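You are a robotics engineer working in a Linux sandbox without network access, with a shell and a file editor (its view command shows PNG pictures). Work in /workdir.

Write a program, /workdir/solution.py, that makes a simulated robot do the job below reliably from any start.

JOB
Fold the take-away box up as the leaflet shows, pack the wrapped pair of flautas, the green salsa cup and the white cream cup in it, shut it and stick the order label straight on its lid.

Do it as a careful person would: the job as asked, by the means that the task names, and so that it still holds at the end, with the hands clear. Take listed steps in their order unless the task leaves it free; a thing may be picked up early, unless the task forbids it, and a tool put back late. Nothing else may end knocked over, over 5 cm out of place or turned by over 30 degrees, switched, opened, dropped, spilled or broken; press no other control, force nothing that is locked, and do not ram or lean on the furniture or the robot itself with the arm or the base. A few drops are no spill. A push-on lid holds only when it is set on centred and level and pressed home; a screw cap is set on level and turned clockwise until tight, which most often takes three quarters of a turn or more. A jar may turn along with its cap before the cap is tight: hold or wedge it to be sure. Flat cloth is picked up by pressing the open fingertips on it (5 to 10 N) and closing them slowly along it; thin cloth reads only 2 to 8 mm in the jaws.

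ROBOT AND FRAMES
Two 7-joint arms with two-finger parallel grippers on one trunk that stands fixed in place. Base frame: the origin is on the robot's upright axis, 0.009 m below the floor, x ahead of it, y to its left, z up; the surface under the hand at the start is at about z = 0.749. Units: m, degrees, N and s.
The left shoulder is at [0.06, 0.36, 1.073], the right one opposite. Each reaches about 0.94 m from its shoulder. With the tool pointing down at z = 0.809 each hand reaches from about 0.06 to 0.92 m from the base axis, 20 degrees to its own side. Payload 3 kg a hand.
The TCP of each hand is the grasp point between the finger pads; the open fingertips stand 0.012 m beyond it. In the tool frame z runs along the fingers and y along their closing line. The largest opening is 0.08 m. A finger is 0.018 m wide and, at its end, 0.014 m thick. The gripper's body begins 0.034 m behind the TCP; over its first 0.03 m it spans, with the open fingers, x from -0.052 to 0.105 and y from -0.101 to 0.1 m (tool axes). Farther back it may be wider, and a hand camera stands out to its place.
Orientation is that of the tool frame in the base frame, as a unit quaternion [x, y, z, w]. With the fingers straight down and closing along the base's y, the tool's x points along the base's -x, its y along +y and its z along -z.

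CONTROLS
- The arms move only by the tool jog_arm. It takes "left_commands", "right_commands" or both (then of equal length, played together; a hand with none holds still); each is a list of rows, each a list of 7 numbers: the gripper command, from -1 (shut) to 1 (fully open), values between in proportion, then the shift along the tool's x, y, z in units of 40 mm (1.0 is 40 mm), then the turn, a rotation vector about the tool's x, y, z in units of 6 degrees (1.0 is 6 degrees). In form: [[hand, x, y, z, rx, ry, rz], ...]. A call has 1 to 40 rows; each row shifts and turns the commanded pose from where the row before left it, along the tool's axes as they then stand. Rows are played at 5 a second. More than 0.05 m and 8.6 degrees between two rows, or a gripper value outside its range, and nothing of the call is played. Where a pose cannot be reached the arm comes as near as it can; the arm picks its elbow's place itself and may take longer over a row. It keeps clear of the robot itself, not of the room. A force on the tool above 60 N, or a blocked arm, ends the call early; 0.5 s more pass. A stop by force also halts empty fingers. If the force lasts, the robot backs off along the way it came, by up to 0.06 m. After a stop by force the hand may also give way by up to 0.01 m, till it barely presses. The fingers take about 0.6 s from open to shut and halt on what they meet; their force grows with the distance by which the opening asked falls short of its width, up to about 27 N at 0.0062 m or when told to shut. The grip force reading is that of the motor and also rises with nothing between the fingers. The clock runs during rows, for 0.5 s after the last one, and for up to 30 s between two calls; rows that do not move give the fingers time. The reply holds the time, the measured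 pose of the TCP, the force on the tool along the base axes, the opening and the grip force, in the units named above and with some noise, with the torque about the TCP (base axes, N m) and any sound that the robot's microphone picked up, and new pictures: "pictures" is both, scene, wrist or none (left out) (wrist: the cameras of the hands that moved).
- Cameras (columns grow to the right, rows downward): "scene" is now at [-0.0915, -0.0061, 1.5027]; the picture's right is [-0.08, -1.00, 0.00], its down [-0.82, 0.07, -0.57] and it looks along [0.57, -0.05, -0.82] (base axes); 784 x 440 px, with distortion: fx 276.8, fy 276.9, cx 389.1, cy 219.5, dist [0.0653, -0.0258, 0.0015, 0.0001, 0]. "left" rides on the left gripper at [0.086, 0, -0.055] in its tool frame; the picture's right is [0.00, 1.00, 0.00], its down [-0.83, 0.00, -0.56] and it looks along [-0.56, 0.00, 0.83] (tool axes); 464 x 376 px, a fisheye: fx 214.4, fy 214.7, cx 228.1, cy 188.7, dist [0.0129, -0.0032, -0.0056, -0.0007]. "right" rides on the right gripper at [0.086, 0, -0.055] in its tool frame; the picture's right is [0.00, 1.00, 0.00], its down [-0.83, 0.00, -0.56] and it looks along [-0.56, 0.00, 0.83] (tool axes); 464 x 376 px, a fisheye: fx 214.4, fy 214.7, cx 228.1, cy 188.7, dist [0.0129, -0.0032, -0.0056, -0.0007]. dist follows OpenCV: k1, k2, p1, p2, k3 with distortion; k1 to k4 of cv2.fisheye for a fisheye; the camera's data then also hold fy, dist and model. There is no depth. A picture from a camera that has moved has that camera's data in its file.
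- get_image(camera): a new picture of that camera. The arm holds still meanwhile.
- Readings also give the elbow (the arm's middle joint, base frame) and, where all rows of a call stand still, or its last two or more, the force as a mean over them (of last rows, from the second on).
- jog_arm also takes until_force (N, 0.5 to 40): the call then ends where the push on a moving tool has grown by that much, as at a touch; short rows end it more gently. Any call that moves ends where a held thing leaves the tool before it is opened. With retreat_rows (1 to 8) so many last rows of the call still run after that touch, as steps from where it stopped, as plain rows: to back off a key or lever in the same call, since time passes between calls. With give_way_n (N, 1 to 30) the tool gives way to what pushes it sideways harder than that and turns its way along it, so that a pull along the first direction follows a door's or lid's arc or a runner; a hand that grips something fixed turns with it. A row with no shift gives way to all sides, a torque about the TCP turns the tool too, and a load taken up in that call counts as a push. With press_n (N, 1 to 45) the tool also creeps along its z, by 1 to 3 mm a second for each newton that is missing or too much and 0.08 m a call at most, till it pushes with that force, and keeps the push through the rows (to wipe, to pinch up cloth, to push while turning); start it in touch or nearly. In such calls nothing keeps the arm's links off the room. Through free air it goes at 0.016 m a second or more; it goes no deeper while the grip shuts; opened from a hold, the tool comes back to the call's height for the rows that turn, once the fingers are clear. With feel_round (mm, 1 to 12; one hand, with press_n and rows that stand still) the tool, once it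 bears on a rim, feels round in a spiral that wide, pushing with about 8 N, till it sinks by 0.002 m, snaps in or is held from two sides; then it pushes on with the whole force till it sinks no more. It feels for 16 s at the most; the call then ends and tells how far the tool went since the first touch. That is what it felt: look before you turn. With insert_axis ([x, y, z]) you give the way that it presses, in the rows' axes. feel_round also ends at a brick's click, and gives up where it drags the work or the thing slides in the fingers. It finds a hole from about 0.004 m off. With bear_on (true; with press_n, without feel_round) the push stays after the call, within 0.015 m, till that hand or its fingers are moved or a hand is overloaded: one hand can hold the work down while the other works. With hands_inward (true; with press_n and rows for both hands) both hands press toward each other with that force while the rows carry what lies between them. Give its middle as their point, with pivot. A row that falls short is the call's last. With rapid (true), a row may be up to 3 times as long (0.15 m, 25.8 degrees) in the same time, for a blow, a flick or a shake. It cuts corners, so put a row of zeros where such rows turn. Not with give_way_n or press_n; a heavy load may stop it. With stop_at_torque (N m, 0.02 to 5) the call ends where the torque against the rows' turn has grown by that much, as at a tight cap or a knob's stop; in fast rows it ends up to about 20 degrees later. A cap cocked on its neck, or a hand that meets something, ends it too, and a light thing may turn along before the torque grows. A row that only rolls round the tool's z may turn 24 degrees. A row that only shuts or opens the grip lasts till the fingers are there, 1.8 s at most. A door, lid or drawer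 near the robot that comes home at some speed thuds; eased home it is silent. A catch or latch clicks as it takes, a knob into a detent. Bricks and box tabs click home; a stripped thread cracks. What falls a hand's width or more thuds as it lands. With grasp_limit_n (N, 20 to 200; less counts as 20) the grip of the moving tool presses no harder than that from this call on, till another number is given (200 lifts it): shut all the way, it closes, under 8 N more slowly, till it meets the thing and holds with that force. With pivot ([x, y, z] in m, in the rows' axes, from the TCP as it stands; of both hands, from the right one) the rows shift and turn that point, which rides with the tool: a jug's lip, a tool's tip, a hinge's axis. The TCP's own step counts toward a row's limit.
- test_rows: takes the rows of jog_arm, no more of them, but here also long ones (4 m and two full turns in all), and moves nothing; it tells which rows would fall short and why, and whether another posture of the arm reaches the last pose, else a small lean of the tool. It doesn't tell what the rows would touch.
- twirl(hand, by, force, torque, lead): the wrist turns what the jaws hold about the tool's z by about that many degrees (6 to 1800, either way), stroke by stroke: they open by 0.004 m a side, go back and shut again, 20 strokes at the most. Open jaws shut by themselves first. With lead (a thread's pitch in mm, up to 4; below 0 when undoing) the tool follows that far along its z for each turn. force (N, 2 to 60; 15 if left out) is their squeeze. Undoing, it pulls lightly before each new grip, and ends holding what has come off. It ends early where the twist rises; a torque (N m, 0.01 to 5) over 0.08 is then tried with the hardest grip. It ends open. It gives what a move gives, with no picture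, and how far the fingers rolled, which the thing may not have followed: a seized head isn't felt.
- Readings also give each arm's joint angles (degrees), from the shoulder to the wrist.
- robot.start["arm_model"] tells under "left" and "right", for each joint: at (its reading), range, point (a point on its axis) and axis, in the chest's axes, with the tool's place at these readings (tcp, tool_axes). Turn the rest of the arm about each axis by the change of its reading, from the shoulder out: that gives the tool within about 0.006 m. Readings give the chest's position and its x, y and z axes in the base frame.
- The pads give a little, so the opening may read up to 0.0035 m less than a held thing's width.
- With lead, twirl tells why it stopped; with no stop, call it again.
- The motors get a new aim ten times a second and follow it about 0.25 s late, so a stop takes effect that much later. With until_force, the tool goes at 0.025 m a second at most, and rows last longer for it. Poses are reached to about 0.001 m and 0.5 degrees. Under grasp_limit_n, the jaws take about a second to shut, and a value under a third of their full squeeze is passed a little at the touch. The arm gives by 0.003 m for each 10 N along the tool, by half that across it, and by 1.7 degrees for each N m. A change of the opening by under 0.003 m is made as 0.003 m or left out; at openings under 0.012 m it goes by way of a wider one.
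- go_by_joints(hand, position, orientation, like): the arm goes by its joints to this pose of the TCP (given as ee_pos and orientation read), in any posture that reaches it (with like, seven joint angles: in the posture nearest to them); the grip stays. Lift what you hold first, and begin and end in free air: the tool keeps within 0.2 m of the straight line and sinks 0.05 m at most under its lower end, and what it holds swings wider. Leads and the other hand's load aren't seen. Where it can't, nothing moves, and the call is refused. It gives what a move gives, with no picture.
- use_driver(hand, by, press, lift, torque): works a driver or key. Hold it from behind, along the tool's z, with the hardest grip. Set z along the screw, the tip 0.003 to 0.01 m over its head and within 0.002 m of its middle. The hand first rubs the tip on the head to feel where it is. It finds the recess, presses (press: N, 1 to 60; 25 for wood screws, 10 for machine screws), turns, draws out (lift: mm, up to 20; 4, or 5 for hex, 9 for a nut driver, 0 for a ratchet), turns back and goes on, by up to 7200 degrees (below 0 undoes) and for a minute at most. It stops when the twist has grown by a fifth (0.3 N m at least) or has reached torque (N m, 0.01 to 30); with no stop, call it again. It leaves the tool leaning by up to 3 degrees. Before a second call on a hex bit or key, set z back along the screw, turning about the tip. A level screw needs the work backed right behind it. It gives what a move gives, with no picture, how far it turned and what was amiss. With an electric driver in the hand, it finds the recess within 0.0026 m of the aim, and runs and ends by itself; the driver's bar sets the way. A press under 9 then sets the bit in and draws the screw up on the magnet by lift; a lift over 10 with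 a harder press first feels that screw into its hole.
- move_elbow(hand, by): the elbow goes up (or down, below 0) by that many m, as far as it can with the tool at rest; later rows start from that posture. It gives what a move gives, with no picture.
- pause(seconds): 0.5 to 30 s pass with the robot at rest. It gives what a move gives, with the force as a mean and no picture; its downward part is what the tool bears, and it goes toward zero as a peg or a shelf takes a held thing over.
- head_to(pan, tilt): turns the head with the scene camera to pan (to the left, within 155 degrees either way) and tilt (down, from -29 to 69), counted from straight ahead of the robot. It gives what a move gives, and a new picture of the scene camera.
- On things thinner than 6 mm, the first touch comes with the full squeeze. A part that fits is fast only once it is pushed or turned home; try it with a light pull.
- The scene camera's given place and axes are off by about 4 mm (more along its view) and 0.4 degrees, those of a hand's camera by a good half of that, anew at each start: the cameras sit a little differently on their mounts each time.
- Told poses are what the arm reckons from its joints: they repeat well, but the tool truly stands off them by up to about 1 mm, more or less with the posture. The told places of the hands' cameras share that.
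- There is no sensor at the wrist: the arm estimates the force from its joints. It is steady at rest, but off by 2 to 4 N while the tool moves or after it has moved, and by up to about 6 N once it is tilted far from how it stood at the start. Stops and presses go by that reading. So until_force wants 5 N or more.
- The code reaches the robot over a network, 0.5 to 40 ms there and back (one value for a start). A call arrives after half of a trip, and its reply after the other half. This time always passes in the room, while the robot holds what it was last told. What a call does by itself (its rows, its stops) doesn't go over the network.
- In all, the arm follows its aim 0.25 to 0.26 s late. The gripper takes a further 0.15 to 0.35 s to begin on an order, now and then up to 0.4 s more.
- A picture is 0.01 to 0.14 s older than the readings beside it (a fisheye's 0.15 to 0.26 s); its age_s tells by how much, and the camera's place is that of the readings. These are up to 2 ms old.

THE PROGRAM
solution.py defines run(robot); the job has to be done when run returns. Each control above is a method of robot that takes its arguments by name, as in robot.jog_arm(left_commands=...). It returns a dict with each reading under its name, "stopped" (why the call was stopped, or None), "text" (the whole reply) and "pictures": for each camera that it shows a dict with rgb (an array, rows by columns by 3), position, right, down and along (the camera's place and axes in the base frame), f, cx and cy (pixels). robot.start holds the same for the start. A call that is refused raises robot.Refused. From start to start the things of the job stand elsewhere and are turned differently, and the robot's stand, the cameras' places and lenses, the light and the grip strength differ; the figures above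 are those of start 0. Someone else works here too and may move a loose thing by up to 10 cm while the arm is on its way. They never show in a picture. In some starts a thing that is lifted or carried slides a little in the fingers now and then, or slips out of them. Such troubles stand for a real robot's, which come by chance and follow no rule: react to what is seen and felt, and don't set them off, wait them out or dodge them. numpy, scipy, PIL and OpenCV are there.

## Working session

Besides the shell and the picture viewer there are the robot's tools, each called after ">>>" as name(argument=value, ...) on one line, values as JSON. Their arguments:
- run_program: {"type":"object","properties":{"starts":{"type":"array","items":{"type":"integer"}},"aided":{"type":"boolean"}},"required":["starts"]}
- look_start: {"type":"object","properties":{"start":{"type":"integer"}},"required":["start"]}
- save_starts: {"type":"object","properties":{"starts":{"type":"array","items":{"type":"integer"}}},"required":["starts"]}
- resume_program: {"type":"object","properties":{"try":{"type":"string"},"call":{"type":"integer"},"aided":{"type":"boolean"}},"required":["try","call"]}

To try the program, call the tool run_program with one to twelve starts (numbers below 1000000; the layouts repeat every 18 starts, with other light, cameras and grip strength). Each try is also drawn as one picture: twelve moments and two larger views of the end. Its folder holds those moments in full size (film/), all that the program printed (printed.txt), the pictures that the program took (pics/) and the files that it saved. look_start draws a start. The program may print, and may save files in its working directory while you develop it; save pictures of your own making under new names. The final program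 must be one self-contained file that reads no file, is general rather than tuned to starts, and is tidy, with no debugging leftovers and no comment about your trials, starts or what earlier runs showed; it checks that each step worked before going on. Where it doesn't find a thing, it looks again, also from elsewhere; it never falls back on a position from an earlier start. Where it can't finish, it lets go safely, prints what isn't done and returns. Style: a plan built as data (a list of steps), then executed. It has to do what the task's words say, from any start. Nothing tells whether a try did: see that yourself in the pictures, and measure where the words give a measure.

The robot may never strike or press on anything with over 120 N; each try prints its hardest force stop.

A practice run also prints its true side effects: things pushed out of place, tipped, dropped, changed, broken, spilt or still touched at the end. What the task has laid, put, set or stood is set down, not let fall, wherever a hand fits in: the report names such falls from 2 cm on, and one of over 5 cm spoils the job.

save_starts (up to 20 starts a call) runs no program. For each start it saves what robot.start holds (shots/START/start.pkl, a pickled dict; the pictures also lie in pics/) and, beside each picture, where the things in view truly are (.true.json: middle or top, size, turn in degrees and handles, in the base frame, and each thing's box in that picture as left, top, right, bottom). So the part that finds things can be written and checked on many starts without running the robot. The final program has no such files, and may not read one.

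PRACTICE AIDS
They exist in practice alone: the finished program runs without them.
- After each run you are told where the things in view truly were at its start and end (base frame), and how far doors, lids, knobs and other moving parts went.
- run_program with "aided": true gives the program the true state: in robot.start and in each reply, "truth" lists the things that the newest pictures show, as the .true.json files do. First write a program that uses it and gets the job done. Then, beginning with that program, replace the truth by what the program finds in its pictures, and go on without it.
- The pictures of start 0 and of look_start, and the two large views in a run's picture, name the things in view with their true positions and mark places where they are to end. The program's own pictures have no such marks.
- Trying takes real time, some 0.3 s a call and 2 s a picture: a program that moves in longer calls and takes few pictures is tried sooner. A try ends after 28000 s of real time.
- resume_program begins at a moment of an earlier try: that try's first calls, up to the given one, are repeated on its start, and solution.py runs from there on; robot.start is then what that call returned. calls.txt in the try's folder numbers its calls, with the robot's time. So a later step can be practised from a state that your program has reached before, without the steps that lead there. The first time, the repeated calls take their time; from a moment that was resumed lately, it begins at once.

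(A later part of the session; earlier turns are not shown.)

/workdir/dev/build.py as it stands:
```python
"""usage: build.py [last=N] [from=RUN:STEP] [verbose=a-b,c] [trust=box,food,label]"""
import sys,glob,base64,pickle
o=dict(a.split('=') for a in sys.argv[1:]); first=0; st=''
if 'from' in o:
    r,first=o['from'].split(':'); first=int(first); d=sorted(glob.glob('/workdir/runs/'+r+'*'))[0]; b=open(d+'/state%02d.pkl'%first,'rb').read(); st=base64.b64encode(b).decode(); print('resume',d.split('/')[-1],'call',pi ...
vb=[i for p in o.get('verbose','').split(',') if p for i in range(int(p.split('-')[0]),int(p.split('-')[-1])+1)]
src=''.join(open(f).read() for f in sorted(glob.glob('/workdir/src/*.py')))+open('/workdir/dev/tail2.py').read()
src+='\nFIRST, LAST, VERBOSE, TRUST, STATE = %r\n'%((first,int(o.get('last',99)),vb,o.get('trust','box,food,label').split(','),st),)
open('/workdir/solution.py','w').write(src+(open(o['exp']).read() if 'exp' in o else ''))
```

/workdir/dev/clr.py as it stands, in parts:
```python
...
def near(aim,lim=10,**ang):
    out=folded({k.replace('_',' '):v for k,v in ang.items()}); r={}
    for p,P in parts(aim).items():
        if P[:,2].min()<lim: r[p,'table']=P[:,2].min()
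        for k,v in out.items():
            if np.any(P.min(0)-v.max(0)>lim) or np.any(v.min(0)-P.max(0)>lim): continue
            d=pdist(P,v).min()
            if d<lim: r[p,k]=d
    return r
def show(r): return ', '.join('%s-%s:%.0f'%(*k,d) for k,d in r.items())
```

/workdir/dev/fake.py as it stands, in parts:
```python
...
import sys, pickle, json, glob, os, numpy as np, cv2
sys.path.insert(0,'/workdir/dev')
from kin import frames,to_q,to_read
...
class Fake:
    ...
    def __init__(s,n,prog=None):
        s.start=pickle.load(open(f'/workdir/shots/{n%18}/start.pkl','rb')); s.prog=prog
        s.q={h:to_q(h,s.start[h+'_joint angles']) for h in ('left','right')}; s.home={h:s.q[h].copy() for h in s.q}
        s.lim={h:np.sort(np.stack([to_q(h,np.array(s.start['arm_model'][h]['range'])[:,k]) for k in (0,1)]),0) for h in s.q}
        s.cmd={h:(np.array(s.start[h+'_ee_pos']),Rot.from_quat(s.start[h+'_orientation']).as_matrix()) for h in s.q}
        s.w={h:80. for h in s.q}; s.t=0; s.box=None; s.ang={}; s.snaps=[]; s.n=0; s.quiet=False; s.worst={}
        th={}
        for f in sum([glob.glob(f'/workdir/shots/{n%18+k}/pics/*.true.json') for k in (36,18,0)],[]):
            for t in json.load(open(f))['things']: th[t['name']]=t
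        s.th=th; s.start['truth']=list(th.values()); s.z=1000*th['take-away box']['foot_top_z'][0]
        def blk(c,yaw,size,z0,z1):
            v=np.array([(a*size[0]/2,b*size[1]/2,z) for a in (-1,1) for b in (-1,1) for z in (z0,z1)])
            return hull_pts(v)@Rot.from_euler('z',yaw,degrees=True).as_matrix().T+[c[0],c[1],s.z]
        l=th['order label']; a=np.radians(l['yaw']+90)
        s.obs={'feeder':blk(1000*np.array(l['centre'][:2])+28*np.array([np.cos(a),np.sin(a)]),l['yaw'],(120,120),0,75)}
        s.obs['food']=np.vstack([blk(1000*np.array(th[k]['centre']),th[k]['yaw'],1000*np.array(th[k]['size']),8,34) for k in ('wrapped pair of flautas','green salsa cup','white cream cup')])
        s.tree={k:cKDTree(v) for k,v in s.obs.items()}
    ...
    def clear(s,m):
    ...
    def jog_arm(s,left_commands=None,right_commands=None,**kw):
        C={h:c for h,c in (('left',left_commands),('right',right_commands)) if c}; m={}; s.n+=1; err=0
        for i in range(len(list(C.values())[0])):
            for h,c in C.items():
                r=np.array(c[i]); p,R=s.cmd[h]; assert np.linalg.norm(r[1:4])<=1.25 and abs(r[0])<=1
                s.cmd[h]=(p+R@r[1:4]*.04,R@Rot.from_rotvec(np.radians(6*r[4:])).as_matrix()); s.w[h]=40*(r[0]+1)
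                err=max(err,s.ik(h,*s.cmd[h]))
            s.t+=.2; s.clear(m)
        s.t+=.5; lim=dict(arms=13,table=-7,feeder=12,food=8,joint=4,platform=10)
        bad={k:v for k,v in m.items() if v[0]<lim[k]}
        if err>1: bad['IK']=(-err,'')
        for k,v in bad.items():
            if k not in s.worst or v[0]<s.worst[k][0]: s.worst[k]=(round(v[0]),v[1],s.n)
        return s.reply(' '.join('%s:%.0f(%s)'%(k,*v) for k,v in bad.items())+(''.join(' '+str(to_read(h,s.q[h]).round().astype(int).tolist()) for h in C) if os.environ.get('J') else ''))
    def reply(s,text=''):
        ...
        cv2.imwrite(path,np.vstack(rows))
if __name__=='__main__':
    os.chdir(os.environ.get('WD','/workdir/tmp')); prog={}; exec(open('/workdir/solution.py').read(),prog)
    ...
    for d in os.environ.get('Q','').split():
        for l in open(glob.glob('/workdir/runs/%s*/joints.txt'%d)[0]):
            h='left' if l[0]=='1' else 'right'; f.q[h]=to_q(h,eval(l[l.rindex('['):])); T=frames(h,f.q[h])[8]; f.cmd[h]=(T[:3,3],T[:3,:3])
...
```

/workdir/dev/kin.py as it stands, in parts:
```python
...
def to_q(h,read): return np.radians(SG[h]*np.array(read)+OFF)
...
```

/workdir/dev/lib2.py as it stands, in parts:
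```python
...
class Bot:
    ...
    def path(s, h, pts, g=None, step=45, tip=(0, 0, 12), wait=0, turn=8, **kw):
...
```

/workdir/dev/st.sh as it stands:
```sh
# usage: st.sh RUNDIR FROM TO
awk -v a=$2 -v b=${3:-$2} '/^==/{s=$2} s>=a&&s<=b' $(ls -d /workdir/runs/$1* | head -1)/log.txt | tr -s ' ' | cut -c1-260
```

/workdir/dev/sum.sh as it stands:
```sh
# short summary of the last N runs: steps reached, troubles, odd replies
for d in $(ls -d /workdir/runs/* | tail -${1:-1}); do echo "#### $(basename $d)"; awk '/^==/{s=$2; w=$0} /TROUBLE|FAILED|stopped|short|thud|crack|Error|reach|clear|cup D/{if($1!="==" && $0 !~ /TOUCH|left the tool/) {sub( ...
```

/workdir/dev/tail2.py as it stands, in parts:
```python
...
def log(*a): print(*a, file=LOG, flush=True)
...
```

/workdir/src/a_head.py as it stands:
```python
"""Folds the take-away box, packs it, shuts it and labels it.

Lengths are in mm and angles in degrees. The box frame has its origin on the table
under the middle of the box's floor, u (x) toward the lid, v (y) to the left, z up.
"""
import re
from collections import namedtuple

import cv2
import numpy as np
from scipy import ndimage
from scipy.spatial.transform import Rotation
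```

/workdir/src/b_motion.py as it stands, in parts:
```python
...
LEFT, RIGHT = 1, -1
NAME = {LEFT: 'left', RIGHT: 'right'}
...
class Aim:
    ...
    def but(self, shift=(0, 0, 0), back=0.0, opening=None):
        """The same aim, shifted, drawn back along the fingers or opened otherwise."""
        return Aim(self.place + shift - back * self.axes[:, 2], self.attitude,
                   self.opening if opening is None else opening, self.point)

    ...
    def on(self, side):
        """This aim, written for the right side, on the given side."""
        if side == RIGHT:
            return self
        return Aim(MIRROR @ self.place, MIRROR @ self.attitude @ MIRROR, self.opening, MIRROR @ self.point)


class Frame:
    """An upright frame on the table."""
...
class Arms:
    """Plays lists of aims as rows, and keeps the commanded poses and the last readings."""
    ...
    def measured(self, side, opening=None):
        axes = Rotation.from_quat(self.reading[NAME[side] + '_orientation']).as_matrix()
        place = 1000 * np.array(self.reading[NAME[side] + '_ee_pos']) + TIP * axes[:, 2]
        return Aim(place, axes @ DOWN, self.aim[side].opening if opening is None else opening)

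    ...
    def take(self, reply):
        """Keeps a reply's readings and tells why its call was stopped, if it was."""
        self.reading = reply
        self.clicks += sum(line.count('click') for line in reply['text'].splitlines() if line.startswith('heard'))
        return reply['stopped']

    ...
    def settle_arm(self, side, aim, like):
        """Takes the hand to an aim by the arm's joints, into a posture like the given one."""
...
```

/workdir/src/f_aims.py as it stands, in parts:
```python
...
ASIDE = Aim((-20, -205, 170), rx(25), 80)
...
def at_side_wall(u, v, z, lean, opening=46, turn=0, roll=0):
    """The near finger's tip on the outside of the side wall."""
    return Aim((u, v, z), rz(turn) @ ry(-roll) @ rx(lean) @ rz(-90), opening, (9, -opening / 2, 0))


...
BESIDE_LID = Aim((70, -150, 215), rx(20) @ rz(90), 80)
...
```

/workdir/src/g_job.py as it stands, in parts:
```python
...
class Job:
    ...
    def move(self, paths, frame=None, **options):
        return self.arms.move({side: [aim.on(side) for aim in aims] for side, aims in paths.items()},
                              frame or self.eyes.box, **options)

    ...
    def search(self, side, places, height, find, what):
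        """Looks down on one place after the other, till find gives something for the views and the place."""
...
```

```bash
cd /workdir && cat > dev/jl.py <<'P'
"""usage: jl.py RUN A [B] : joint angles and modelled arm clearance at the end of each move"""
import sys,glob,re,numpy as np
sys.path.insert(0,'/workdir/dev')
from fake import *
def moves(run):
    d=sorted(glob.glob('/workdir/runs/'+run+'*'))[0]; J=iter(open(d+'/joints.txt')); s=0; f=Fake(int(re.search(r'start(\d+)',d).group(1))); rd={h:f.start[h+'_joint angles'] for h in f.q}
    for l in open(d+'/log.txt'):
        if l.startswith('=='): s=int(l.split()[1])
        if re.match(r' t\d',l):
            hs=re.findall(r' ([LR])\[[^]]*\](?: d\[[^]]*\])? w([\d.]+)',l)
            for c,w in hs:
                j=next(J); h='left' if j[0]=='1' else 'right'; rd[h]=eval(j[j.rindex('['):]); f.q[h]=to_q(h,rd[h]); f.w[h]=float(w)
            yield s,l,f,rd,['left' if c=='L' else 'right' for c,_ in hs]
if __name__=='__main__':
    a=int(sys.argv[2]); b=int(sys.argv[3]) if len(sys.argv)>3 else a
    for s,l,f,rd,hs in moves(sys.argv[1]):
        if a<=s<=b:
            m={}; f.clear(m)
            print(s,l.split()[0],' '.join(re.findall(r'[LR]\[[^]]*\]',l)),*[h[0]+str(np.round(rd[h]).astype(int).tolist()).replace(',','') for h in hs],' '.join('%s:%.0f(%s)'%(k,*v) for k,v in m.items() if k=='arms' and v[0]<50 or k=='joint' and v[0]<12), 'SHORT' if 'out of reach' in l else '')
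P
python dev/jl.py 076_start1 3 12; echo; python dev/jl.py 076_start2 9 12
```

```text
3 t50 L[-101 75 174] l[72 15 -9 122 -14 48 -18]  
3 t51 L[-64 75 167] l[66 21 -9 112 3 58 -36]  
3 t58 L[45 75 121] l[48 49 -5 72 16 89 -55]  
3 t60 L[-149 75 141] l[93 17 -20 130 -48 45 23]  
3 t64 L[-62 75 45] l[60 33 -2 115 -6 40 -28]  
3 t67 L[-62 75 45] R[-20 -205 170] l[58 32 -3 118 -6 39 -29] r[44 -22 -58 158 10 39 -19]  
4 t71 R[-62 -115 102] r[81 -31 -92 168 -6 17 -95] joint:6(r4) 
4 t72 R[-62 -80 41] r[114 -35 -120 165 -3 1 -96] joint:9(r4) 
4 t74 R[-62 -80 41] r[114 -35 -120 165 -3 1 -96] joint:9(r4) 
4 t76 R[-62 -80 41] r[114 -35 -120 165 -3 1 -96] joint:9(r4) 
4 t77 L[-63 76 39] l[58 32 -3 118 -6 39 -29] joint:9(r4) 
4 t79 L[-62 80 42] l[14 37 37 136 13 -6 -62] joint:9(r4) 
4 t80 L[-62 80 43] l[14 37 37 136 13 -6 -62] joint:9(r4) 
4 t82 L[-62 80 43] l[14 37 37 136 13 -6 -62] joint:9(r4) 
4 t84 R[-62 -80 41] r[114 -35 -120 165 -3 1 -96] joint:9(r4) 
4 t87 R[-20 -205 170] L[-62 80 41] r[43 -21 -57 158 11 39 -21] l[14 37 37 136 13 -6 -62]  
5 t92 R[-88 -135 90] r[47 -3 -51 165 62 38 29] joint:9(r4) 
5 t93 R[-88 -135 38] r[49 17 -48 159 82 48 13]  
5 t95 R[-28 -80 38] r[44 23 -40 152 97 57 16]  
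5 t97 R[108 -165 45] r[39 34 -46 133 75 61 24]  
5 t98 R[108 -136 36] r[41 33 -43 134 79 59 25]  
5 t99 R[36 -108 38] r[36 32 -41 140 76 71 12]  
5 t100 R[25 -106 38] r[34 31 -40 142 85 72 13]  
5 t104 R[25 -68 33] r[34 33 -36 141 90 75 12]  
5 t106 R[25 -135 38] r[37 30 -44 143 82 66 15]  
5 t109 R[-20 -205 170] r[40 -18 -52 158 16 40 -24]  
6 t112 L[-62 88 67] l[-8 45 53 142 5 -15 -66]  
6 t113 R[-9 -238 83] r[52 10 -61 151 55 43 -57]  
6 t115 R[-5 -168 125] r[51 -1 -59 152 54 50 -52]  
6 t117 R[-5 -168 125] r[50 4 -60 150 57 53 -56]  
6 t118 R[-5 -165 71] L[-62 77 36] r[50 19 -55 148 72 56 -66] l[13 37 38 136 13 -7 -62]  
6 t121 R[-5 -98 99] r[88 7 -70 156 25 23 -6]  
6 t122 R[-9 -100 100] r[74 2 -62 154 57 32 -39]  
6 t125 R[-9 -60 82] r[58 19 -56 149 86 71 -68]  
7 t129 R[0 -180 130] r[59 26 -72 140 69 70 28]  
7 t131 R[20 -160 42] r[39 42 -51 131 84 81 17]  
7 t134 R[-18 -102 50] r[32 44 -42 129 80 96 10]  
7 t135 R[-18 -93 50] r[38 36 -45 142 94 83 14]  
7 t137 R[-18 -93 50] r[48 30 -50 147 94 70 18]  
7 t142 R[-9 -93 46] r[92 33 -63 149 68 33 -31] arms:28(block/body) 
8 t145 R[-9 -94 25] r[87 37 -58 148 72 32 -34] arms:36(block/body) 
8 t147 R[-9 -96 28] r[91 40 -59 148 67 31 -28] arms:23(w7/w5) 
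8 t148 R[-9 -96 28] r[90 40 -59 148 67 31 -28] arms:26(w7/w5) 
8 t151 R[-9 -95 28] r[88 38 -58 148 70 31 -32] arms:39(w7/w5) 
8 t153 R[-9 -95 12] r[87 39 -57 147 72 31 -33] arms:34(w7/w5) 
8 t154 R[-9 -94 14] r[86 38 -56 147 73 31 -35] arms:40(w7/w5) 
8 t156 R[-9 -94 25] r[86 37 -56 148 73 31 -35] arms:39(block/body) 
9 t157 R[-32 -82 27] r[88 34 -57 151 74 29 -35] arms:42(block/body) 
9 t159 R[-32 -82 27] r[88 34 -57 151 74 29 -35] arms:44(block/body) 
9 t160 L[-62 77 36] l[14 37 36 136 12 -6 -61] arms:42(block/body) 
9 t163 L[-61 158 118] l[-21 22 64 150 14 3 -65]  
9 t164 R[-32 -95 27] r[84 33 -58 153 76 29 -44]  
10 t172 L[-88 135 90] l[49 17 9 138 106 16 44]  
10 t173 L[-88 135 38] l[50 25 7 133 117 18 31]  
10 t175 L[-28 80 38] l[49 32 5 122 131 22 25] arms:43(cam/w5) 
10 t177 L[108 165 45] l[41 32 0 122 86 26 51]  
10 t178 L[108 136 36] l[42 35 1 118 86 24 53]  
10 t179 L[36 108 38] l[39 33 5 124 100 36 31]  
10 t180 L[25 106 38] l[39 33 6 124 116 36 24]  
10 t184 L[25 68 33] l[39 38 8 119 120 39 21]  
10 t186 L[25 135 38] l[39 31 6 126 111 30 29]  
10 t189 L[-20 205 170] l[41 2 4 145 50 22 1]  
11 t192 R[-11 -104 27] r[72 28 -57 153 83 38 -61]  
11 t193 L[-9 237 74] l[41 16 5 140 63 16 -14]  
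11 t196 L[-5 165 112] l[36 16 13 133 83 21 -30]  
11 t197 L[-5 165 112] l[34 16 13 134 86 21 -34]  
11 t198 L[-5 165 71] R[-11 -96 27] l[34 23 13 131 92 19 -42] r[83 33 -58 153 76 29 -44]  
11 t199 L[-5 98 99] l[49 22 2 131 50 16 4] arms:14(body/w5) SHORT
11 t200 L[-9 100 100] l[49 22 3 131 51 16 3] arms:14(body/w5) SHORT
11 t201 L[-9 60 82] l[49 22 3 130 51 16 3] arms:12(body/w5) SHORT
12 t203 L[-9 228 125] l[28 8 16 142 79 23 -30]  
12 t206 L[-9 160 58] l[28 25 19 130 104 24 -56]  
12 t210 L[-9 100 37] l[119 71 -75 134 128 80 -25] arms:43(body/w5) 

9 t161 R[-32 -81 27] r[26 13 -11 160 19 8 -2] arms:40(block/body) 
9 t163 R[-32 -81 27] r[27 13 -12 160 18 8 -1] arms:42(block/body) 
9 t165 L[-63 78 36] l[22 36 33 130 23 -2 -67] arms:42(block/body) 
9 t166 L[-63 160 118] l[-6 19 55 144 30 6 -74]  
9 t168 R[-32 -95 27] r[14 12 -11 162 19 7 -16]  
10 t175 L[-88 135 90] l[58 22 5 129 98 14 57] arms:50(cam/w5) 
10 t176 L[-88 135 38] l[58 30 4 124 109 15 45]  
10 t178 L[-28 80 38] l[57 38 2 111 127 18 35]  
10 t180 L[108 165 45] l[49 36 -4 114 82 26 61]  
10 t181 L[108 136 36] l[50 39 -3 109 82 24 63]  
10 t183 L[36 108 38] l[47 37 3 114 99 34 38]  
10 t184 L[25 106 38] l[46 38 5 114 116 32 30]  
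10 t188 L[25 68 33] l[47 42 6 108 120 34 28]  
10 t190 L[25 135 38] l[46 35 5 117 109 26 37]  
10 t193 L[-20 205 170] l[50 8 0 136 45 22 10]  
11 t195 R[-12 -104 27] r[-14 12 12 157 49 17 -51]  
11 t197 L[-9 237 74] l[49 21 2 132 54 16 -1]  
11 t200 L[-5 165 112] l[40 22 14 124 76 18 -20]  
11 t201 L[-5 165 112] l[39 22 14 126 79 17 -23]  
11 t202 L[-5 165 71] R[-12 -97 27] l[39 28 15 123 84 15 -30] r[10 12 -9 162 16 7 -14]  
11 t205 L[-5 98 99] l[73 34 -18 105 18 40 44] arms:8(body/w5) 
11 t207 L[-9 100 100] l[58 30 0 114 42 20 19] arms:3(body/w5) 
11 t209 L[-9 60 82] l[31 38 29 107 107 17 -55] arms:17(body/w5) 
12 t212 L[-9 228 125] l[25 14 25 134 70 17 -18]  
12 t214 L[-9 160 58] l[23 33 31 120 98 15 -50]  
12 t217 L[-9 100 37] l[35 40 25 111 78 8 -25] arms:39(body/body) 
12 t218 R[-12 -97 27] r[11 12 -9 162 16 7 -14] arms:38(body/body) 
12 t221 R[-20 -205 170] r[-18 -10 -10 152 26 53 -46]  
12 t222 L[-9 100 38] l[62 38 -4 110 42 20 20]  
```

```bash
cd /workdir && for n in 5 6; do python dev/jl.py 076_start$n 6 8 | tail -13; sh dev/st.sh 076_start$n 7 8; done
```

```text
6 t116 L[-62 88 67] l[-19 50 69 142 57 -16 -119]  
6 t117 R[-9 -238 83] r[18 2 -21 155 50 35 -47]  
6 t120 R[-5 -168 125] r[18 -3 -19 154 59 47 -49]  
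6 t121 R[-5 -168 125] r[17 0 -20 153 60 48 -52]  
6 t122 R[-5 -165 71] L[-62 77 36] r[18 9 -17 151 68 42 -59] l[10 34 45 136 62 -6 -108]  
6 t125 R[-5 -98 99] r[33 2 -12 156 8 21 13]  
6 t126 R[-9 -100 100] r[29 1 -10 154 59 28 -34]  
6 t129 R[-9 -60 82] r[26 10 -17 150 86 56 -65]  
7 t133 R[0 -180 130] r[19 6 -24 145 58 51 39]  
7 t135 R[20 -160 42] r[14 27 -20 135 76 60 22]  
7 t137 R[-18 -102 50] r[9 34 -15 125 70 81 21]  
== 7 square the right side @78
 t133 R[0 -180 130] w80.0 
 t135 R[20 -160 42] w80.0 
 t137 R[-18 -102 50] d[37 -14 16] w80.0 stopped in row 9 (right hand): the force on the tool passed its limit at 60 N (the readings are from after the stop); the commanded pose is now the measured one 
TROUBLE stopped in row 9 (right hand): the force on the tool passed its limit at 60 N (the readings are from after the stop); the commanded pose is now the measured one
 look 9 left right box[1 4 2] y0 t0 BW=61 RBE=78 RFE=88 RIW=18 ROW=70 RWT=33
GAVE UP
6 t115 R[-5 -168 125] r[103 -42 -99 160 -9 12 9]  
6 t116 R[-5 -168 125] r[102 -43 -102 160 -10 12 7]  
6 t118 R[-5 -165 71] L[-62 76 36] r[118 -42 -117 157 -10 4 5] l[-15 35 44 156 -7 -14 -61]  
6 t121 R[-5 -98 99] r[162 -15 -133 148 -22 22 48] joint:2(r1) 
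6 t122 R[-9 -100 100] r[135 -28 -114 154 -17 7 33]  
6 t125 R[-9 -60 82] r[125 -62 -118 153 -24 -4 16]  
7 t129 R[0 -180 130] r[109 -36 -104 152 13 18 78]  
7 t131 R[20 -160 42] r[123 -56 -122 143 10 11 68]  
7 t133 R[-18 -102 50] r[120 -72 -121 140 6 21 60]  
7 t135 R[-18 -93 50] r[117 -75 -119 150 12 -6 63]  
7 t137 R[-18 -93 50] r[125 -64 -118 154 17 -12 68]  
7 t138 R[-9 -93 46] r[129 -66 -122 158 0 -32 71] joint:2(r6) SHORT
8 t142 R[-9 -94 25] r[159 -40 -119 138 91 -22 -33] joint:5(r1) 
== 7 square the right side @78
 t129 R[0 -180 130] w80.1 
 t131 R[20 -160 42] w80.1 
 t133 R[-18 -102 50] d[-0 -2 -0] w80.1 
 t135 R[-18 -93 50] d[0 -4 -0] w79.8 F[1 -7 -0] 
 t137 R[-18 -93 50] d[0 -3 -1] w45.8 F[3 -6 -0] 
 t138 R[-9 -93 46] d[-8 -10 -1] w45.8 F[-0 -8 4] right hand out of reach, approached as far as the arm can: row 3 (row 3: joint 6 at its end (1 is at the shoulder); short by 0.003 m and 7.0 degrees) 
== 8 lock the right side @84
 t142 R[-9 -94 25] d[15 -15 31] w43.0 F[-1 -2 6] stopped in row 10 (right hand): the force on the tool passed its limit at 68 N (the readings are from after the stop); the commanded pose is now the measured one 
TROUBLE stopped in row 10 (right hand): the force on the tool passed its limit at 68 N (the readings are from after the stop); the commanded pose is now the measured one
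 look 9 left right box[4 19 2] y4 t0 BW=75 RBE=96 RIW=19 RLW=19 RWT=46 tab[36.2 95.0]
GAVE UP
```

```bash
cd /workdir && for n in 1 2 3 4 5 6 7 13; do echo "## $n $(sh dev/st.sh 076_start${n}/ 5 | grep '^ box')"; python dev/jl.py 076_start$n/ 7 7 | cut -c1-110; done
```

```text
## 1 
## 2 
## 3 
## 4 
## 5 
## 6 
## 7 
## 13 awk: fatal: cannot open file `/workdir/runs/076_start1/calls.txt/log.txt' for reading: Not a directory
Traceback (most recent call last):
  File "/workdir/dev/jl.py", line 16, in <module>
    for s,l,f,rd,hs in moves(sys.argv[1]):
                       ~~~~~^^^^^^^^^^^^^
  File "/workdir/dev/jl.py", line 6, in moves
    d=sorted(glob.glob('/workdir/runs/'+run+'*'))[0]; J=iter(open(d+'/joints.txt')); s=0; f=Fake(int(re.search(r'start(\d+)',d).group(1))); rd={h:f.start[h+'_joint angles'] for h in f.q}
                                                             ~~~~^^^^^^^^^^^^^^^^^
NotADirectoryError: [Errno 20] Not a directory: '/workdir/runs/076_start1/calls.txt/joints.txt'
awk: fatal: cannot open file `/workdir/runs/076_start2/calls.txt/log.txt' for reading: Not a directory
Traceback (most recent call last):
  File "/workdir/dev/jl.py", line 16, in <module>
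    for s,l,f,rd,hs in moves(sys.argv[1]):
                       ~~~~~^^^^^^^^^^^^^
  File "/workdir/dev/jl.py", line 6, in moves
    d=sorted(glob.glob('/workdir/runs/'+run+'*'))[0]; J=iter(open(d+'/joints.txt')); s=0; f=Fake(int(re.search(r'start(\d+)',d).group(1))); rd={h:f.start[h+'_joint angles'] for h in f.q}
                                                             ~~~~^^^^^^^^^^^^^^^^^
NotADirectoryError: [Errno 20] Not a directory: '/workdir/runs/076_start2/calls.txt/joints.txt'
awk: fatal: cannot open file `/workdir/runs/076_start3/calls.txt/log.txt' for reading: Not a directory
Traceback (most recent call last):
  File "/workdir/dev/jl.py", line 16, in <module>
    for s,l,f,rd,hs in moves(sys.argv[1]):
                       ~~~~~^^^^^^^^^^^^^
  File "/workdir/dev/jl.py", line 6, in moves
    d=sorted(glob.glob('/workdir/runs/'+run+'*'))[0]; J=iter(open(d+'/joints.txt')); s=0; f=Fake(int(re.search(r'start(\d+)',d).group(1))); rd={h:f.start[h+'_joint angles'] for h in f.q}
                                                             ~~~~^^^^^^^^^^^^^^^^^
NotADirectoryError: [Errno 20] Not a directory: '/workdir/runs/076_start3/calls.txt/joints.txt'
awk: fatal: cannot open file `/workdir/runs/076_start4/calls.txt/log.txt' for reading: Not a directory
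Traceback (most recent call last):
  File "/workdir/dev/jl.py", line 16, in <module>
    for s,l,f,rd,hs in moves(sys.argv[1]):
                       ~~~~~^^^^^^^^^^^^^
  File "/workdir/dev/jl.py", line 6, in moves
    d=sorted(glob.glob('/workdir/runs/'+run+'*'))[0]; J=iter(open(d+'/joints.txt')); s=0; f=Fake(int(re.search(r'start(\d+)',d).group(1))); rd={h:f.start[h+'_joint angles'] for h in f.q}
                                                             ~~~~^^^^^^^^^^^^^^^^^
NotADirectoryError: [Errno 20] Not a directory: '/workdir/runs/076_start4/calls.txt/joints.txt'
awk: fatal: cannot open file `/workdir/runs/076_start5/calls.txt/log.txt' for reading: Not a directory
Traceback (most recent call last):
  File "/workdir/dev/jl.py", line 16, in <module>
    for s,l,f,rd,hs in moves(sys.argv[1]):
                       ~~~~~^^^^^^^^^^^^^
  File "/workdir/dev/jl.py", line 6, in moves
    d=sorted(glob.glob('/workdir/runs/'+run+'*'))[0]; J=iter(open(d+'/joints.txt')); s=0; f=Fake(int(re.search(r'start(\d+)',d).group(1))); rd={h:f.start[h+'_joint angles'] for h in f.q}
                                                             ~~~~^^^^^^^^^^^^^^^^^
NotADirectoryError: [Errno 20] Not a directory: '/workdir/runs/076_start5/calls.txt/joints.txt'
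awk: fatal: cannot open file `/workdir/runs/076_start6/calls.txt/log.txt' for reading: Not a directory
Traceback (most recent call last):
  File "/workdir/dev/jl.py", line 16, in <module>
    for s,l,f,rd,hs in moves(sys.argv[1]):
                       ~~~~~^^^^^^^^^^^^^
  File "/workdir/dev/jl.py", line 6, in moves
    d=sorted(glob.glob('/workdir/runs/'+run+'*'))[0]; J=iter(open(d+'/joints.txt')); s=0; f=Fake(int(re.search(r'start(\d+)',d).group(1))); rd={h:f.start[h+'_joint angles'] for h in f.q}
                                                             ~~~~^^^^^^^^^^^^^^^^^
NotADirectoryError: [Errno 20] Not a directory: '/workdir/runs/076_start6/calls.txt/joints.txt'
awk: fatal: cannot open file `/workdir/runs/076_start7/calls.txt/log.txt' for reading: Not a directory
Traceback (most recent call last):
  File "/workdir/dev/jl.py", line 16, in <module>
    for s,l,f,rd,hs in moves(sys.argv[1]):
                       ~~~~~^^^^^^^^^^^^^
  File "/workdir/dev/jl.py", line 6, in moves
    d=sorted(glob.glob('/workdir/runs/'+run+'*'))[0]; J=iter(open(d+'/joints.txt')); s=0; f=Fake(int(re.search(r'start(\d+)',d).group(1))); rd={h:f.start[h+'_joint angles'] for h in f.q}
                                                             ~~~~^^^^^^^^^^^^^^^^^
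NotADirectoryError: [Errno 20] Not a directory: '/workdir/runs/076_start7/calls.txt/joints.txt'
awk: fatal: cannot open file `/workdir/runs/076_start13/calls.txt/log.txt' for reading: Not a directory
Traceback (most recent call last):
  File "/workdir/dev/jl.py", line 16, in <module>
    for s,l,f,rd,hs in moves(sys.argv[1]):
                       ~~~~~^^^^^^^^^^^^^
  File "/workdir/dev/jl.py", line 6, in moves
    d=sorted(glob.glob('/workdir/runs/'+run+'*'))[0]; J=iter(open(d+'/joints.txt')); s=0; f=Fake(int(re.search(r'start(\d+)',d).group(1))); rd={h:f.start[h+'_joint angles'] for h in f.q}
                                                             ~~~~^^^^^^^^^^^^^^^^^
NotADirectoryError: [Errno 20] Not a directory: '/workdir/runs/076_start13/calls.txt/joints.txt'
```

```bash
cd /workdir && for n in 1 2 3 4 5 6 7 13; do echo "## $n $(sh dev/st.sh 076_start${n} 5 | grep '^ box')"; python dev/jl.py 076_start$n 7 7 | cut -c1-110; done
```

```text
## 1  box [452 -168 0] moved 0 err [ 0.2 -1.3 0.5] BW 66/66 RFE 75/78 RBE 76/nan
7 t129 R[0 -180 130] r[59 26 -72 140 69 70 28]  
7 t131 R[20 -160 42] r[39 42 -51 131 84 81 17]  
7 t134 R[-18 -102 50] r[32 44 -42 129 80 96 10]  
7 t135 R[-18 -93 50] r[38 36 -45 142 94 83 14]  
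7 t137 R[-18 -93 50] r[48 30 -50 147 94 70 18]  
7 t142 R[-9 -93 46] r[92 33 -63 149 68 33 -31] arms:28(block/body) 
## 2  box [453 -205 0] moved 0 err [-0.3 -0.5 0.2] BW 69/69 RFE 75/nan RBE 75/nan
7 t132 R[0 -180 130] r[0 8 -16 140 48 56 37]  
7 t135 R[20 -160 42] r[-2 28 -14 131 64 62 22]  
7 t137 R[-18 -102 50] r[-6 32 -8 130 62 78 15]  
7 t139 R[-18 -93 50] r[-6 25 -8 141 78 66 15]  
7 t141 R[-18 -93 50] r[-1 18 -8 147 78 54 19]  
7 t146 R[-9 -93 46] r[29 10 -14 157 17 14 -2] arms:27(block/body) 
## 3  box [451 -10 1] moved 1 err [ 0.1 -2.3 -0.4] BW 65/65 RFE 75/nan RBE 76/nan
7 t127 R[0 -180 130] r[40 10 -28 143 70 45 42]  
7 t129 R[20 -160 42] r[31 30 -21 133 88 57 25]  
7 t132 R[-18 -102 50] r[27 35 -16 131 89 74 16]  
7 t133 R[-18 -93 50] r[30 28 -14 140 108 61 16]  
7 t135 R[-18 -93 50] r[34 23 -13 143 108 48 20]  
7 t141 R[-9 -93 46] r[60 22 -20 141 27 20 15] arms:29(block/body) 
## 4  box [452 24 0] moved 0 err [ 0.4 -1.4 0.2] BW 66/67 RFE 75/78 RBE 75/nan
7 t125 R[0 -180 130] r[66 13 -50 142 76 47 44]  
7 t127 R[20 -160 42] r[53 34 -39 133 96 64 28]  
7 t130 R[-18 -102 50] r[47 38 -31 130 98 82 19]  
7 t131 R[-18 -93 50] r[52 30 -31 140 115 67 21]  
7 t133 R[-18 -93 50] r[58 26 -31 142 113 53 26]  
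7 t138 R[-9 -93 46] r[96 36 -52 134 56 34 -1] arms:29(block/body) 
## 5  box [449 -127 -0] moved 2 err [ 0.6 -1.5 0.5] BW 65/65 RFE 75/76 RBE 76/nan
7 t133 R[0 -180 130] r[19 6 -24 145 58 51 39]  
7 t135 R[20 -160 42] r[14 27 -20 135 76 60 22]  
7 t137 R[-18 -102 50] r[9 34 -15 125 70 81 21]  
## 6  box [438 -17 1] moved 0 err [-0.3 -0.7 0.5] BW 67/67 RFE 75/78 RBE 76/nan
7 t129 R[0 -180 130] r[109 -36 -104 152 13 18 78]  
7 t131 R[20 -160 42] r[123 -56 -122 143 10 11 68]  
7 t133 R[-18 -102 50] r[120 -72 -121 140 6 21 60]  
7 t135 R[-18 -93 50] r[117 -75 -119 150 12 -6 63]  
7 t137 R[-18 -93 50] r[125 -64 -118 154 17 -12 68]  
7 t138 R[-9 -93 46] r[129 -66 -122 158 0 -32 71] joint:2(r6) SHORT
## 7  box [481 -138 0] moved 1 err [0.2 0.1 0.3] BW 67/67 RFE 75/77 RBE 75/nan
7 t134 R[0 -180 130] r[12 12 -19 138 56 53 39]  
7 t136 R[20 -160 42] r[8 31 -15 128 72 60 24]  
7 t138 R[-18 -102 50] r[3 35 -9 126 71 76 17]  
7 t140 R[-18 -93 50] r[4 28 -8 138 88 64 17]  
7 t142 R[-18 -93 50] r[9 22 -8 142 88 52 21]  
7 t147 R[-9 -93 46] r[43 17 -19 147 25 17 0] arms:28(block/body) 
## 13  box [459 54 -0] moved 1 err [ 0.4 -0.8 -0.3] BW 69/68 RFE 75/79 RBE 76/nan
7 t131 R[0 -180 130] r[34 10 -13 140 73 40 48]  
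7 t133 R[20 -160 42] r[30 29 -12 131 92 50 29]  
7 t136 R[-18 -102 50] r[26 34 -7 128 93 68 20]  
7 t137 R[-18 -93 50] r[29 27 -5 136 113 54 18]  
7 t139 R[-18 -93 50] r[33 24 -4 138 113 41 23]  
7 t144 R[-9 -93 46] r[81 27 -37 133 66 28 -12] arms:50(block/body) SHORT
```

```bash
cd /workdir && ls runs/076_start5/pics | tail -4; ls runs/076_start5/film; cat dev/mont.py
```

```text
104_left.json
104_left.png
105_right.json
105_right.png
00_0s.png
01_12s.png
02_23s.png
03_37s.png
04_50s.png
05_65s.png
06_76s.png
07_88s.png
08_102s.png
09_115s.png
10_129s.png
11_138s.png
import sys, cv2, numpy as np
def mont(files, out, cols=2, sc=1.0):
    ims=[]
    for f in files:
        im=cv2.imread(f)
        if 'scene' not in f and 'film' not in f: im=im[::-1,::-1].copy()
        im=cv2.resize(im,None,fx=sc,fy=sc,interpolation=cv2.INTER_CUBIC)
        cv2.putText(im,f.split('/')[-1],(5,18),0,0.6,(0,255,255),2)
        ims.append(im)
    h=max(i.shape[0] for i in ims); w=max(i.shape[1] for i in ims)
    rows=-(-len(ims)//cols)
    g=np.zeros((rows*h,cols*w,3),np.uint8)
    for k,im in enumerate(ims): g[k//cols*h:k//cols*h+im.shape[0],k%cols*w:k%cols*w+im.shape[1]]=im
    cv2.imwrite(out,g)
if __name__=='__main__':
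    mont(sys.argv[3:],'/workdir/tmp/m.png',int(sys.argv[1]),float(sys.argv[2]))
```

```bash
cd /workdir && python dev/mont.py 2 1.0 runs/076_start5/film/11_138s.png runs/076_start5/film/10_129s.png runs/076_start5/pics/104_left.png runs/076_start5/pics/105_right.png; python - <<'P'
import sys; sys.path.insert(0,'dev')
from jl import *
for n in (1,2,3,4,5,6,7,13):
  for s,l,f,rd,hs in moves('076_start%d'%n):
    if s==7 and '-102' in l:
        m={}; f.clear(m); print(n,{k:(round(v[0]),v[1]) for k,v in m.items()})
P
```

```text
1 {'table': (16, 'rblock'), 'platform': (144, 'lbody'), 'feeder': (28, 'rw7'), 'food': (78, 'lcam'), 'joint': (26, 'l6')}
2 {'table': (15, 'rblock'), 'platform': (150, 'lbody'), 'feeder': (17, 'rw7'), 'food': (94, 'lcam'), 'joint': (30, 'l6')}
3 {'table': (13, 'rblock'), 'platform': (142, 'lbody'), 'feeder': (21, 'rw7'), 'food': (63, 'lcam'), 'joint': (32, 'l4')}
4 {'table': (16, 'rblock'), 'platform': (145, 'lbody'), 'feeder': (23, 'rw7'), 'food': (84, 'lcam'), 'joint': (21, 'l2')}
5 {'table': (26, 'rblock'), 'platform': (143, 'lbody'), 'feeder': (43, 'rw7'), 'food': (66, 'lcam'), 'joint': (27, 'l6')}Traceback (most recent call last):
  File "<stdin>", line 6, in <module>
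OverflowError: cannot convert float infinity to integer
```

View /workdir/tmp/m.png

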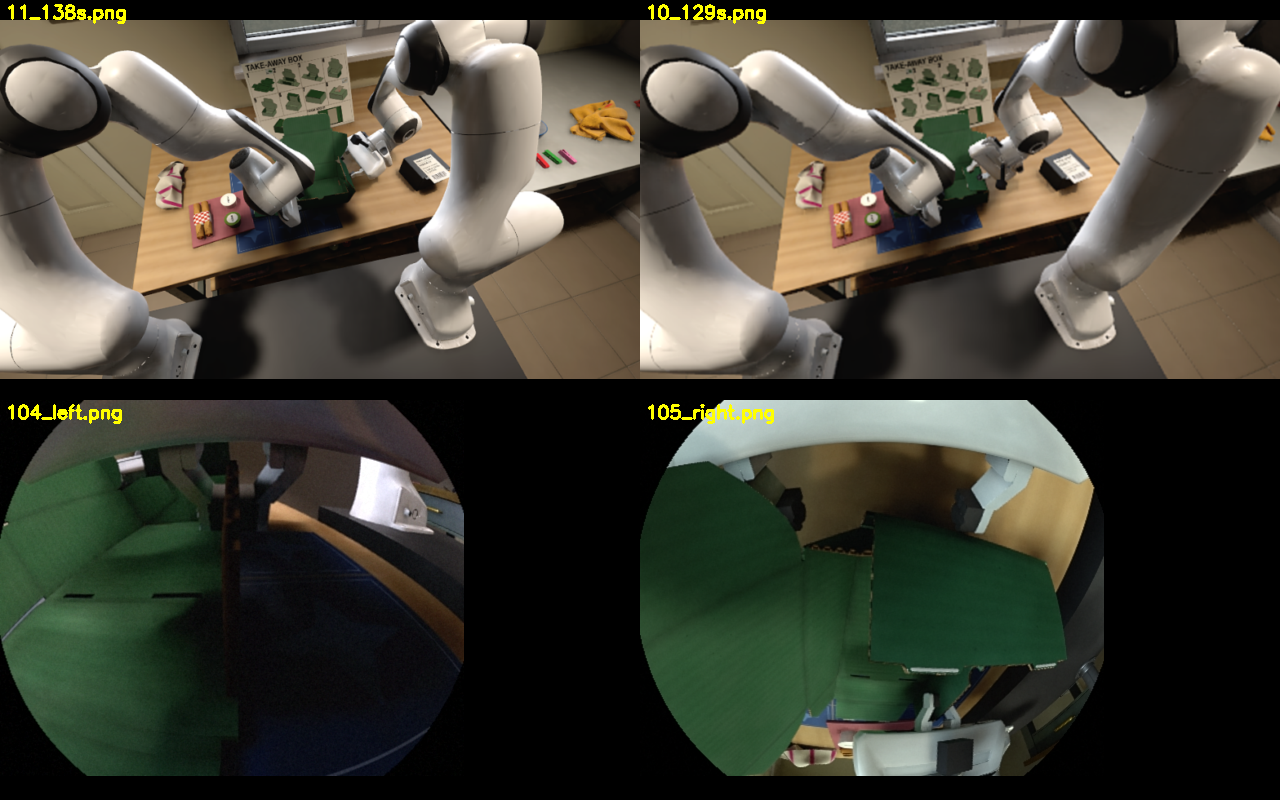

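```bash
cd /workdir && cat > tmp/c1.py <<'P'
exec(open('/workdir/dev/clr.py').read()); exec(open('/workdir/src/f_aims.py').read())
for bw in (58,61,65,69):
    print('BW',bw)
    for p in ((20,-178,66,39,80),(20, -160, 42, 48, 80),(20, -130, 44, 59, 80, 6),(20,-116,46.5,62.5,80,8.5),(20, -103, 49, 66, 80, 11),(10, -103, 49, 66, 80, 11),(0, -103, 49, 66, 80, 11)):
        print('  ',p,show(near(at_side_wall(*p),10,back=bw,front=90,right_outer=90,right_top=30,right_back_ear=80,right_front_ear=80)))
P
python tmp/c1.py; grep -n "BW=" runs/07[0-3]*/log.txt | grep -E "R\[(20|-18|-19|0) " | cut -c1-220 | head -20
```

```text
BW 58Traceback (most recent call last):
  File "/workdir/tmp/c1.py", line 5, in <module>
    print('  ',p,show(near(at_side_wall(*p),10,back=bw,front=90,right_outer=90,right_top=30,right_back_ear=80,right_front_ear=80)))
                      ~~~~^^^^^^^^^^^^^^^^^^^^^^^^^^^^^^^^^^^^^^^^^^^^^^^^^^^^^^^^^^^^^^^^^^^^^^^^^^^^^^^^^^^^^^^^^^^^^^^^^^^^^^^
  File "<string>", line 17, in near
AttributeError: 'list' object has no attribute 'items'
```

```bash
cd /workdir && sed -i "s/out=folded({k.replace('_',' '):v for k,v in ang.items()}); r={}/out=dict(zip(PANELS,folded({k.replace('_',' '):v for k,v in ang.items()}))); r={}/" dev/clr.py && python tmp/c1.py; grep -l "== 7" runs/0[67]*/log.txt | while read f; do awk '/^==/{s=$2} s==7' $f | grep "::" | head -6| cut -c1-200; done | head -24
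```

```text
BW 58
   (20, -178, 66, 39, 80) 
   (20, -160, 42, 48, 80) 
   (20, -130, 44, 59, 80, 6) 
   (20, -116, 46.5, 62.5, 80, 8.5) 
   (20, -103, 49, 66, 80, 11) body-right wing:4, fA-back:4, fA-lid:6, fA-right back ear:7, fA-right wing:4, fB-right back ear:2, fB-right outer:3
   (10, -103, 49, 66, 80, 11) body-right wing:4, fA-back:0, fA-lid:4, fA-right back ear:0, fA-right wing:3, fB-right front ear:5, fB-right back ear:7, fB-right outer:3
   (0, -103, 49, 66, 80, 11) body-right wing:2, fA-back:0, fA-lid:5, fA-right back ear:0, fA-right wing:3, fB-right front ear:1, fB-right outer:3
BW 61
   (20, -178, 66, 39, 80) 
   (20, -160, 42, 48, 80) 
   (20, -130, 44, 59, 80, 6) 
   (20, -116, 46.5, 62.5, 80, 8.5) 
   (20, -103, 49, 66, 80, 11) body-right wing:7, fA-back:8, fA-lid:9, fA-right back ear:10, fA-right wing:7, fB-right back ear:1, fB-right outer:3
   (10, -103, 49, 66, 80, 11) body-right wing:5, fA-back:0, fA-lid:6, fA-right back ear:0, fA-right wing:5, fB-right front ear:5, fB-right back ear:7, fB-right outer:3
   (0, -103, 49, 66, 80, 11) body-right wing:4, fA-back:0, fA-lid:5, fA-right back ear:0, fA-right wing:5, fB-right front ear:1, fB-right outer:3
BW 65
   (20, -178, 66, 39, 80) 
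   (20, -160, 42, 48, 80) 
   (20, -130, 44, 59, 80, 6) 
   (20, -116, 46.5, 62.5, 80, 8.5) 
   (20, -103, 49, 66, 80, 11) body-right wing:10, fB-right back ear:1, fB-right outer:3
   (10, -103, 49, 66, 80, 11) body-right wing:8, fA-back:3, fA-lid:8, fA-right back ear:4, fA-right wing:8, fB-right front ear:5, fB-right back ear:6, fB-right outer:3
   (0, -103, 49, 66, 80, 11) body-right wing:7, fA-back:0, fA-lid:7, fA-right back ear:0, fA-right wing:7, fB-right front ear:1, fB-right outer:3
BW 69
   (20, -178, 66, 39, 80) 
   (20, -160, 42, 48, 80) 
   (20, -130, 44, 59, 80, 6) 
   (20, -116, 46.5, 62.5, 80, 8.5) 
   (20, -103, 49, 66, 80, 11) fB-right back ear:0, fB-right outer:3
   (10, -103, 49, 66, 80, 11) fA-back:7, fA-right back ear:8, fB-right front ear:5, fB-right back ear:6, fB-right outer:3
   (0, -103, 49, 66, 80, 11) body-right wing:9, fA-back:0, fA-lid:9, fA-right back ear:0, fA-right wing:9, fB-right front ear:1, fB-right outer:3
```

```bash
cd /workdir && python dev/jl.py 076_start3 28 31 | cut -c1-130; sh dev/st.sh 076_start3 31 31; for n in 2 4 7 13; do echo "## $n"; python dev/jl.py 076_start$n 29 31 | grep -E "R\[|arms" | cut -c1-130; done
```

```text
28 t441 R[-40 -95 92] r[-4 9 35 153 -29 17 58]  
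28 t444 R[-40 -95 32] r[8 21 19 148 -52 11 76]  
28 t446 R[-40 -95 32] r[9 21 18 148 -53 11 77]  
29 t447 R[-40 -95 32] r[11 23 20 145 -50 14 78]  
30 t449 L[185 20 214] l[-100 -66 99 87 65 88 -3]  
30 t451 L[185 20 94] l[-100 -74 107 90 73 79 -5] arms:21(fore/w7) 
30 t456 L[63 20 170] l[-76 -64 96 114 68 80 -6]  
30 t458 L[147 20 214] l[-91 -65 97 97 65 86 -4]  
30 t461 L[70 150 215] l[-74 -41 86 135 70 68 -118]  
31 t464 L[97 10 258] l[-94 -54 102 92 54 89 -88]  
31 t466 L[48 10 176] l[-86 -55 105 106 58 79 -91]  
31 t469 L[68 10 160] l[-84 -53 105 108 57 86 -91] arms:43(body/w7) 
31 t472 L[68 10 150] l[-71 -79 90 117 80 88 -97] arms:31(body/w7) 
31 t474 L[68 10 150] l[-85 -73 94 103 71 106 -96] arms:45(body/w7) 
31 t476 R[-39 -92 32] r[11 22 20 145 -50 14 78] arms:45(body/w7) 
31 t477 R[-42 -92 92] r[5 16 29 148 -38 17 69] arms:37(fB/body) SHORT
31 t479 R[-20 -205 170] r[5 16 29 148 -38 17 69] arms:37(fB/body) SHORT
31 t484 L[22 10 82] l[-127 -21 162 117 21 60 -67] arms:3(fB/body) joint:2(l3) SHORT
31 t485 L[12 10 65] l[-127 -21 162 117 21 61 -68] arms:1(fB/body) joint:2(l3) SHORT
31 t486 L[12 10 105] l[-127 -21 162 117 21 61 -68] arms:1(fB/body) joint:2(l3) SHORT
31 t487 L[70 150 215] l[-113 0 132 139 30 39 -94]  
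== 31 shut the lid @295
 t464 L[97 10 258] w61.7 
 t466 L[48 10 176] w61.9 
 t469 L[68 10 160] w40.3 g3 F[0 -0 5] 
 t472 L[68 10 150] w27.9 
 t474 L[68 10 150] w44.8 
 t476 R[-39 -92 32] w25.5 
 t477 R[-42 -92 92] d[1 -1 -21] w25.5 right hand out of reach, approached as far as the arm can: row 3 (row 3: the arm would meet the other arm; short by 0.02 m and 0.0 degrees) 
 t479 R[-20 -205 170] d[-21 113 -100] w80.0 right hand out of reach, approached as far as the arm can: row 1 (row 1: the arm would meet the other arm; short by 0.039 m and 6.0 degrees) 
 t484 L[22 10 82] d[34 1 50] w59.3 g16 F[10 3 12] left hand out of reach, approached as far as the arm can: row 7 (row 7: the arm would meet the other arm; short by 0.006 m and 1.0 degrees) 
 t485 L[12 10 65] d[43 1 67] w80.0 F[4 4 14] left hand out of reach, approached as far as the arm can: row 1 (row 1: the arm would meet the other arm; short by 0.006 m and 2.0 degrees) 
 t486 L[12 10 105] d[43 1 27] w80.0 F[4 4 14] left hand out of reach, approached as far as the arm can: row 1 (row 1: the arm would meet the other arm; short by 0.007 m and 1.0 degrees) 
 t487 L[70 150 215] d[-2 -2 -6] w80.0 
 look 37 left right box[-10 0 1] y6 t0 BW=91 LLW=80 RIW=94 RLW=75 RWT=85 TF=83 flaut[20 3 16] y5 t0 salsa[-28 -59 15] y67 t0 cream[-35 27 15] y32 t0
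 box [440 9 5] moved 14 err [ 1. -1.6 -0.8] L 92/nan
## 2
29 t451 R[-40 -95 32] r[-13 15 23 157 -61 8 69]  
31 t473 L[68 10 160] l[59 36 -19 88 24 73 -58] arms:43(body/w7) 
31 t476 L[68 10 150] l[68 32 -24 101 18 53 -54] arms:32(body/w7) 
31 t478 L[68 10 150] l[57 39 -18 84 27 79 -60] arms:45(body/w7) 
31 t479 R[-38 -94 31] r[-13 15 23 156 -61 8 69] arms:45(body/w7) 
31 t481 R[-41 -94 91] r[-28 -3 51 165 1 12 22] arms:34(body/body) joint:9(r4) 
31 t483 R[-20 -205 170] r[-20 -15 16 158 42 47 -36]  
## 4
29 t432 R[-40 -95 32] r[55 26 -6 135 -7 16 55] arms:9(body/w7) 
31 t454 L[68 10 160] l[-38 28 66 124 -19 62 -50] arms:45(body/w7) 
31 t457 L[68 10 150] l[-39 20 66 134 -26 43 -45] arms:33(body/w7) 
31 t459 L[68 10 150] l[-35 32 63 120 -18 68 -50] arms:47(fB/body) 
31 t461 R[-37 -94 32] r[55 26 -6 135 -7 16 55] arms:46(fB/body) 
31 t462 R[-40 -94 92] r[55 16 -7 137 -7 23 55] arms:32(body/body) 
31 t464 R[-20 -205 170] r[32 -4 3 151 50 27 -9]  
## 7
29 t452 R[-40 -95 32] r[1 23 24 144 -53 14 75]  
31 t476 L[68 10 160] l[49 28 -15 101 18 68 -66] arms:39(body/w7) 
31 t479 L[68 10 150] l[55 24 -17 114 12 47 -60] arms:30(body/w7) 
31 t480 L[68 10 150] l[46 31 -13 98 20 73 -66] arms:43(body/w7) 
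31 t482 R[-35 -90 32] r[2 23 24 144 -53 14 74] arms:43(body/w7) 
31 t483 R[-38 -90 92] r[-9 12 38 149 -32 19 58] arms:29(body/body) 
31 t485 R[-20 -205 170] r[-41 -14 54 153 57 44 -32]  
## 13
29 t435 R[-40 -95 32] r[46 20 -7 147 -9 9 48]  
31 t456 L[68 10 160] l[0 24 36 112 -4 63 -53] arms:45(body/w7) 
31 t459 L[68 10 150] l[3 19 33 123 -12 44 -46] arms:34(body/w7) 
31 t460 L[68 10 150] l[0 28 35 109 -2 68 -54] arms:47(fB/body) 
31 t462 R[-39 -95 32] r[46 20 -7 147 -9 9 48] arms:46(fB/body) 
31 t463 R[-42 -95 92] r[46 9 -7 149 -9 18 48] arms:33(body/body) 
31 t465 R[-20 -205 170] r[31 -10 -10 156 45 32 -17]  
```

```bash
cd /workdir && cat > tmp/e79.py <<'P'

def run(robot):
    A = Arms(robot); F = Frame(450, -20, 745, 0)
    def J(side): return np.array(A.reading[NAME[side] + '_joint angles'])
    for side, twisted in ((RIGHT, [100, -40, -100, 158, 0, 30, 0]), (LEFT, [-74, -41, 86, 135, 70, 68, -118])):
        aim = F.aim((ASIDE if side == RIGHT else BESIDE_LID).on(side))
        A.move({side: [aim]}); log('plain', A.reading['t'], J(side))
        A.settle_arm(side, aim, twisted); log('twisted', A.reading['t'], J(side), A.reading[NAME[side] + '_elbow'])
        for _ in range(2):
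            j = J(side); like = j + j[2] * np.array([1, 0, -1, 0, 0, 0, 0])
            A.settle_arm(side, aim, like.tolist()); log('like', like, A.reading['t'], J(side), A.measured(side).place - aim.place)
        A.settle_arm(side, aim, twisted); log('twisted', A.reading['t'], J(side))
        for _ in range(3):
            j = J(side); like = j + np.clip(j[2], -30, 30) * np.array([1, 0, -1, 0, 0, 0, 0])
            A.settle_arm(side, aim, like.tolist()); log('like30', like, A.reading['t'], J(side))
        A.settle_arm(side, aim, twisted); log('twisted', A.reading['t'], J(side))
        for by in (0.3, 0.3, -0.03, 0.3):
            try:
                A.take(robot.move_elbow(hand=NAME[side], by=by)); log('elbow', by, A.reading['t'], J(side), A.reading[NAME[side] + '_elbow'], A.measured(side).place - aim.place, A.reading['text'][:150])
            except robot.Refused as e: log('refused', e)
        A.move({side: [F.aim(ASIDE.but((0, -100, 80)).on(side))]})
P
python dev/build.py exp=tmp/e79.py
```

```text
(no output)
```

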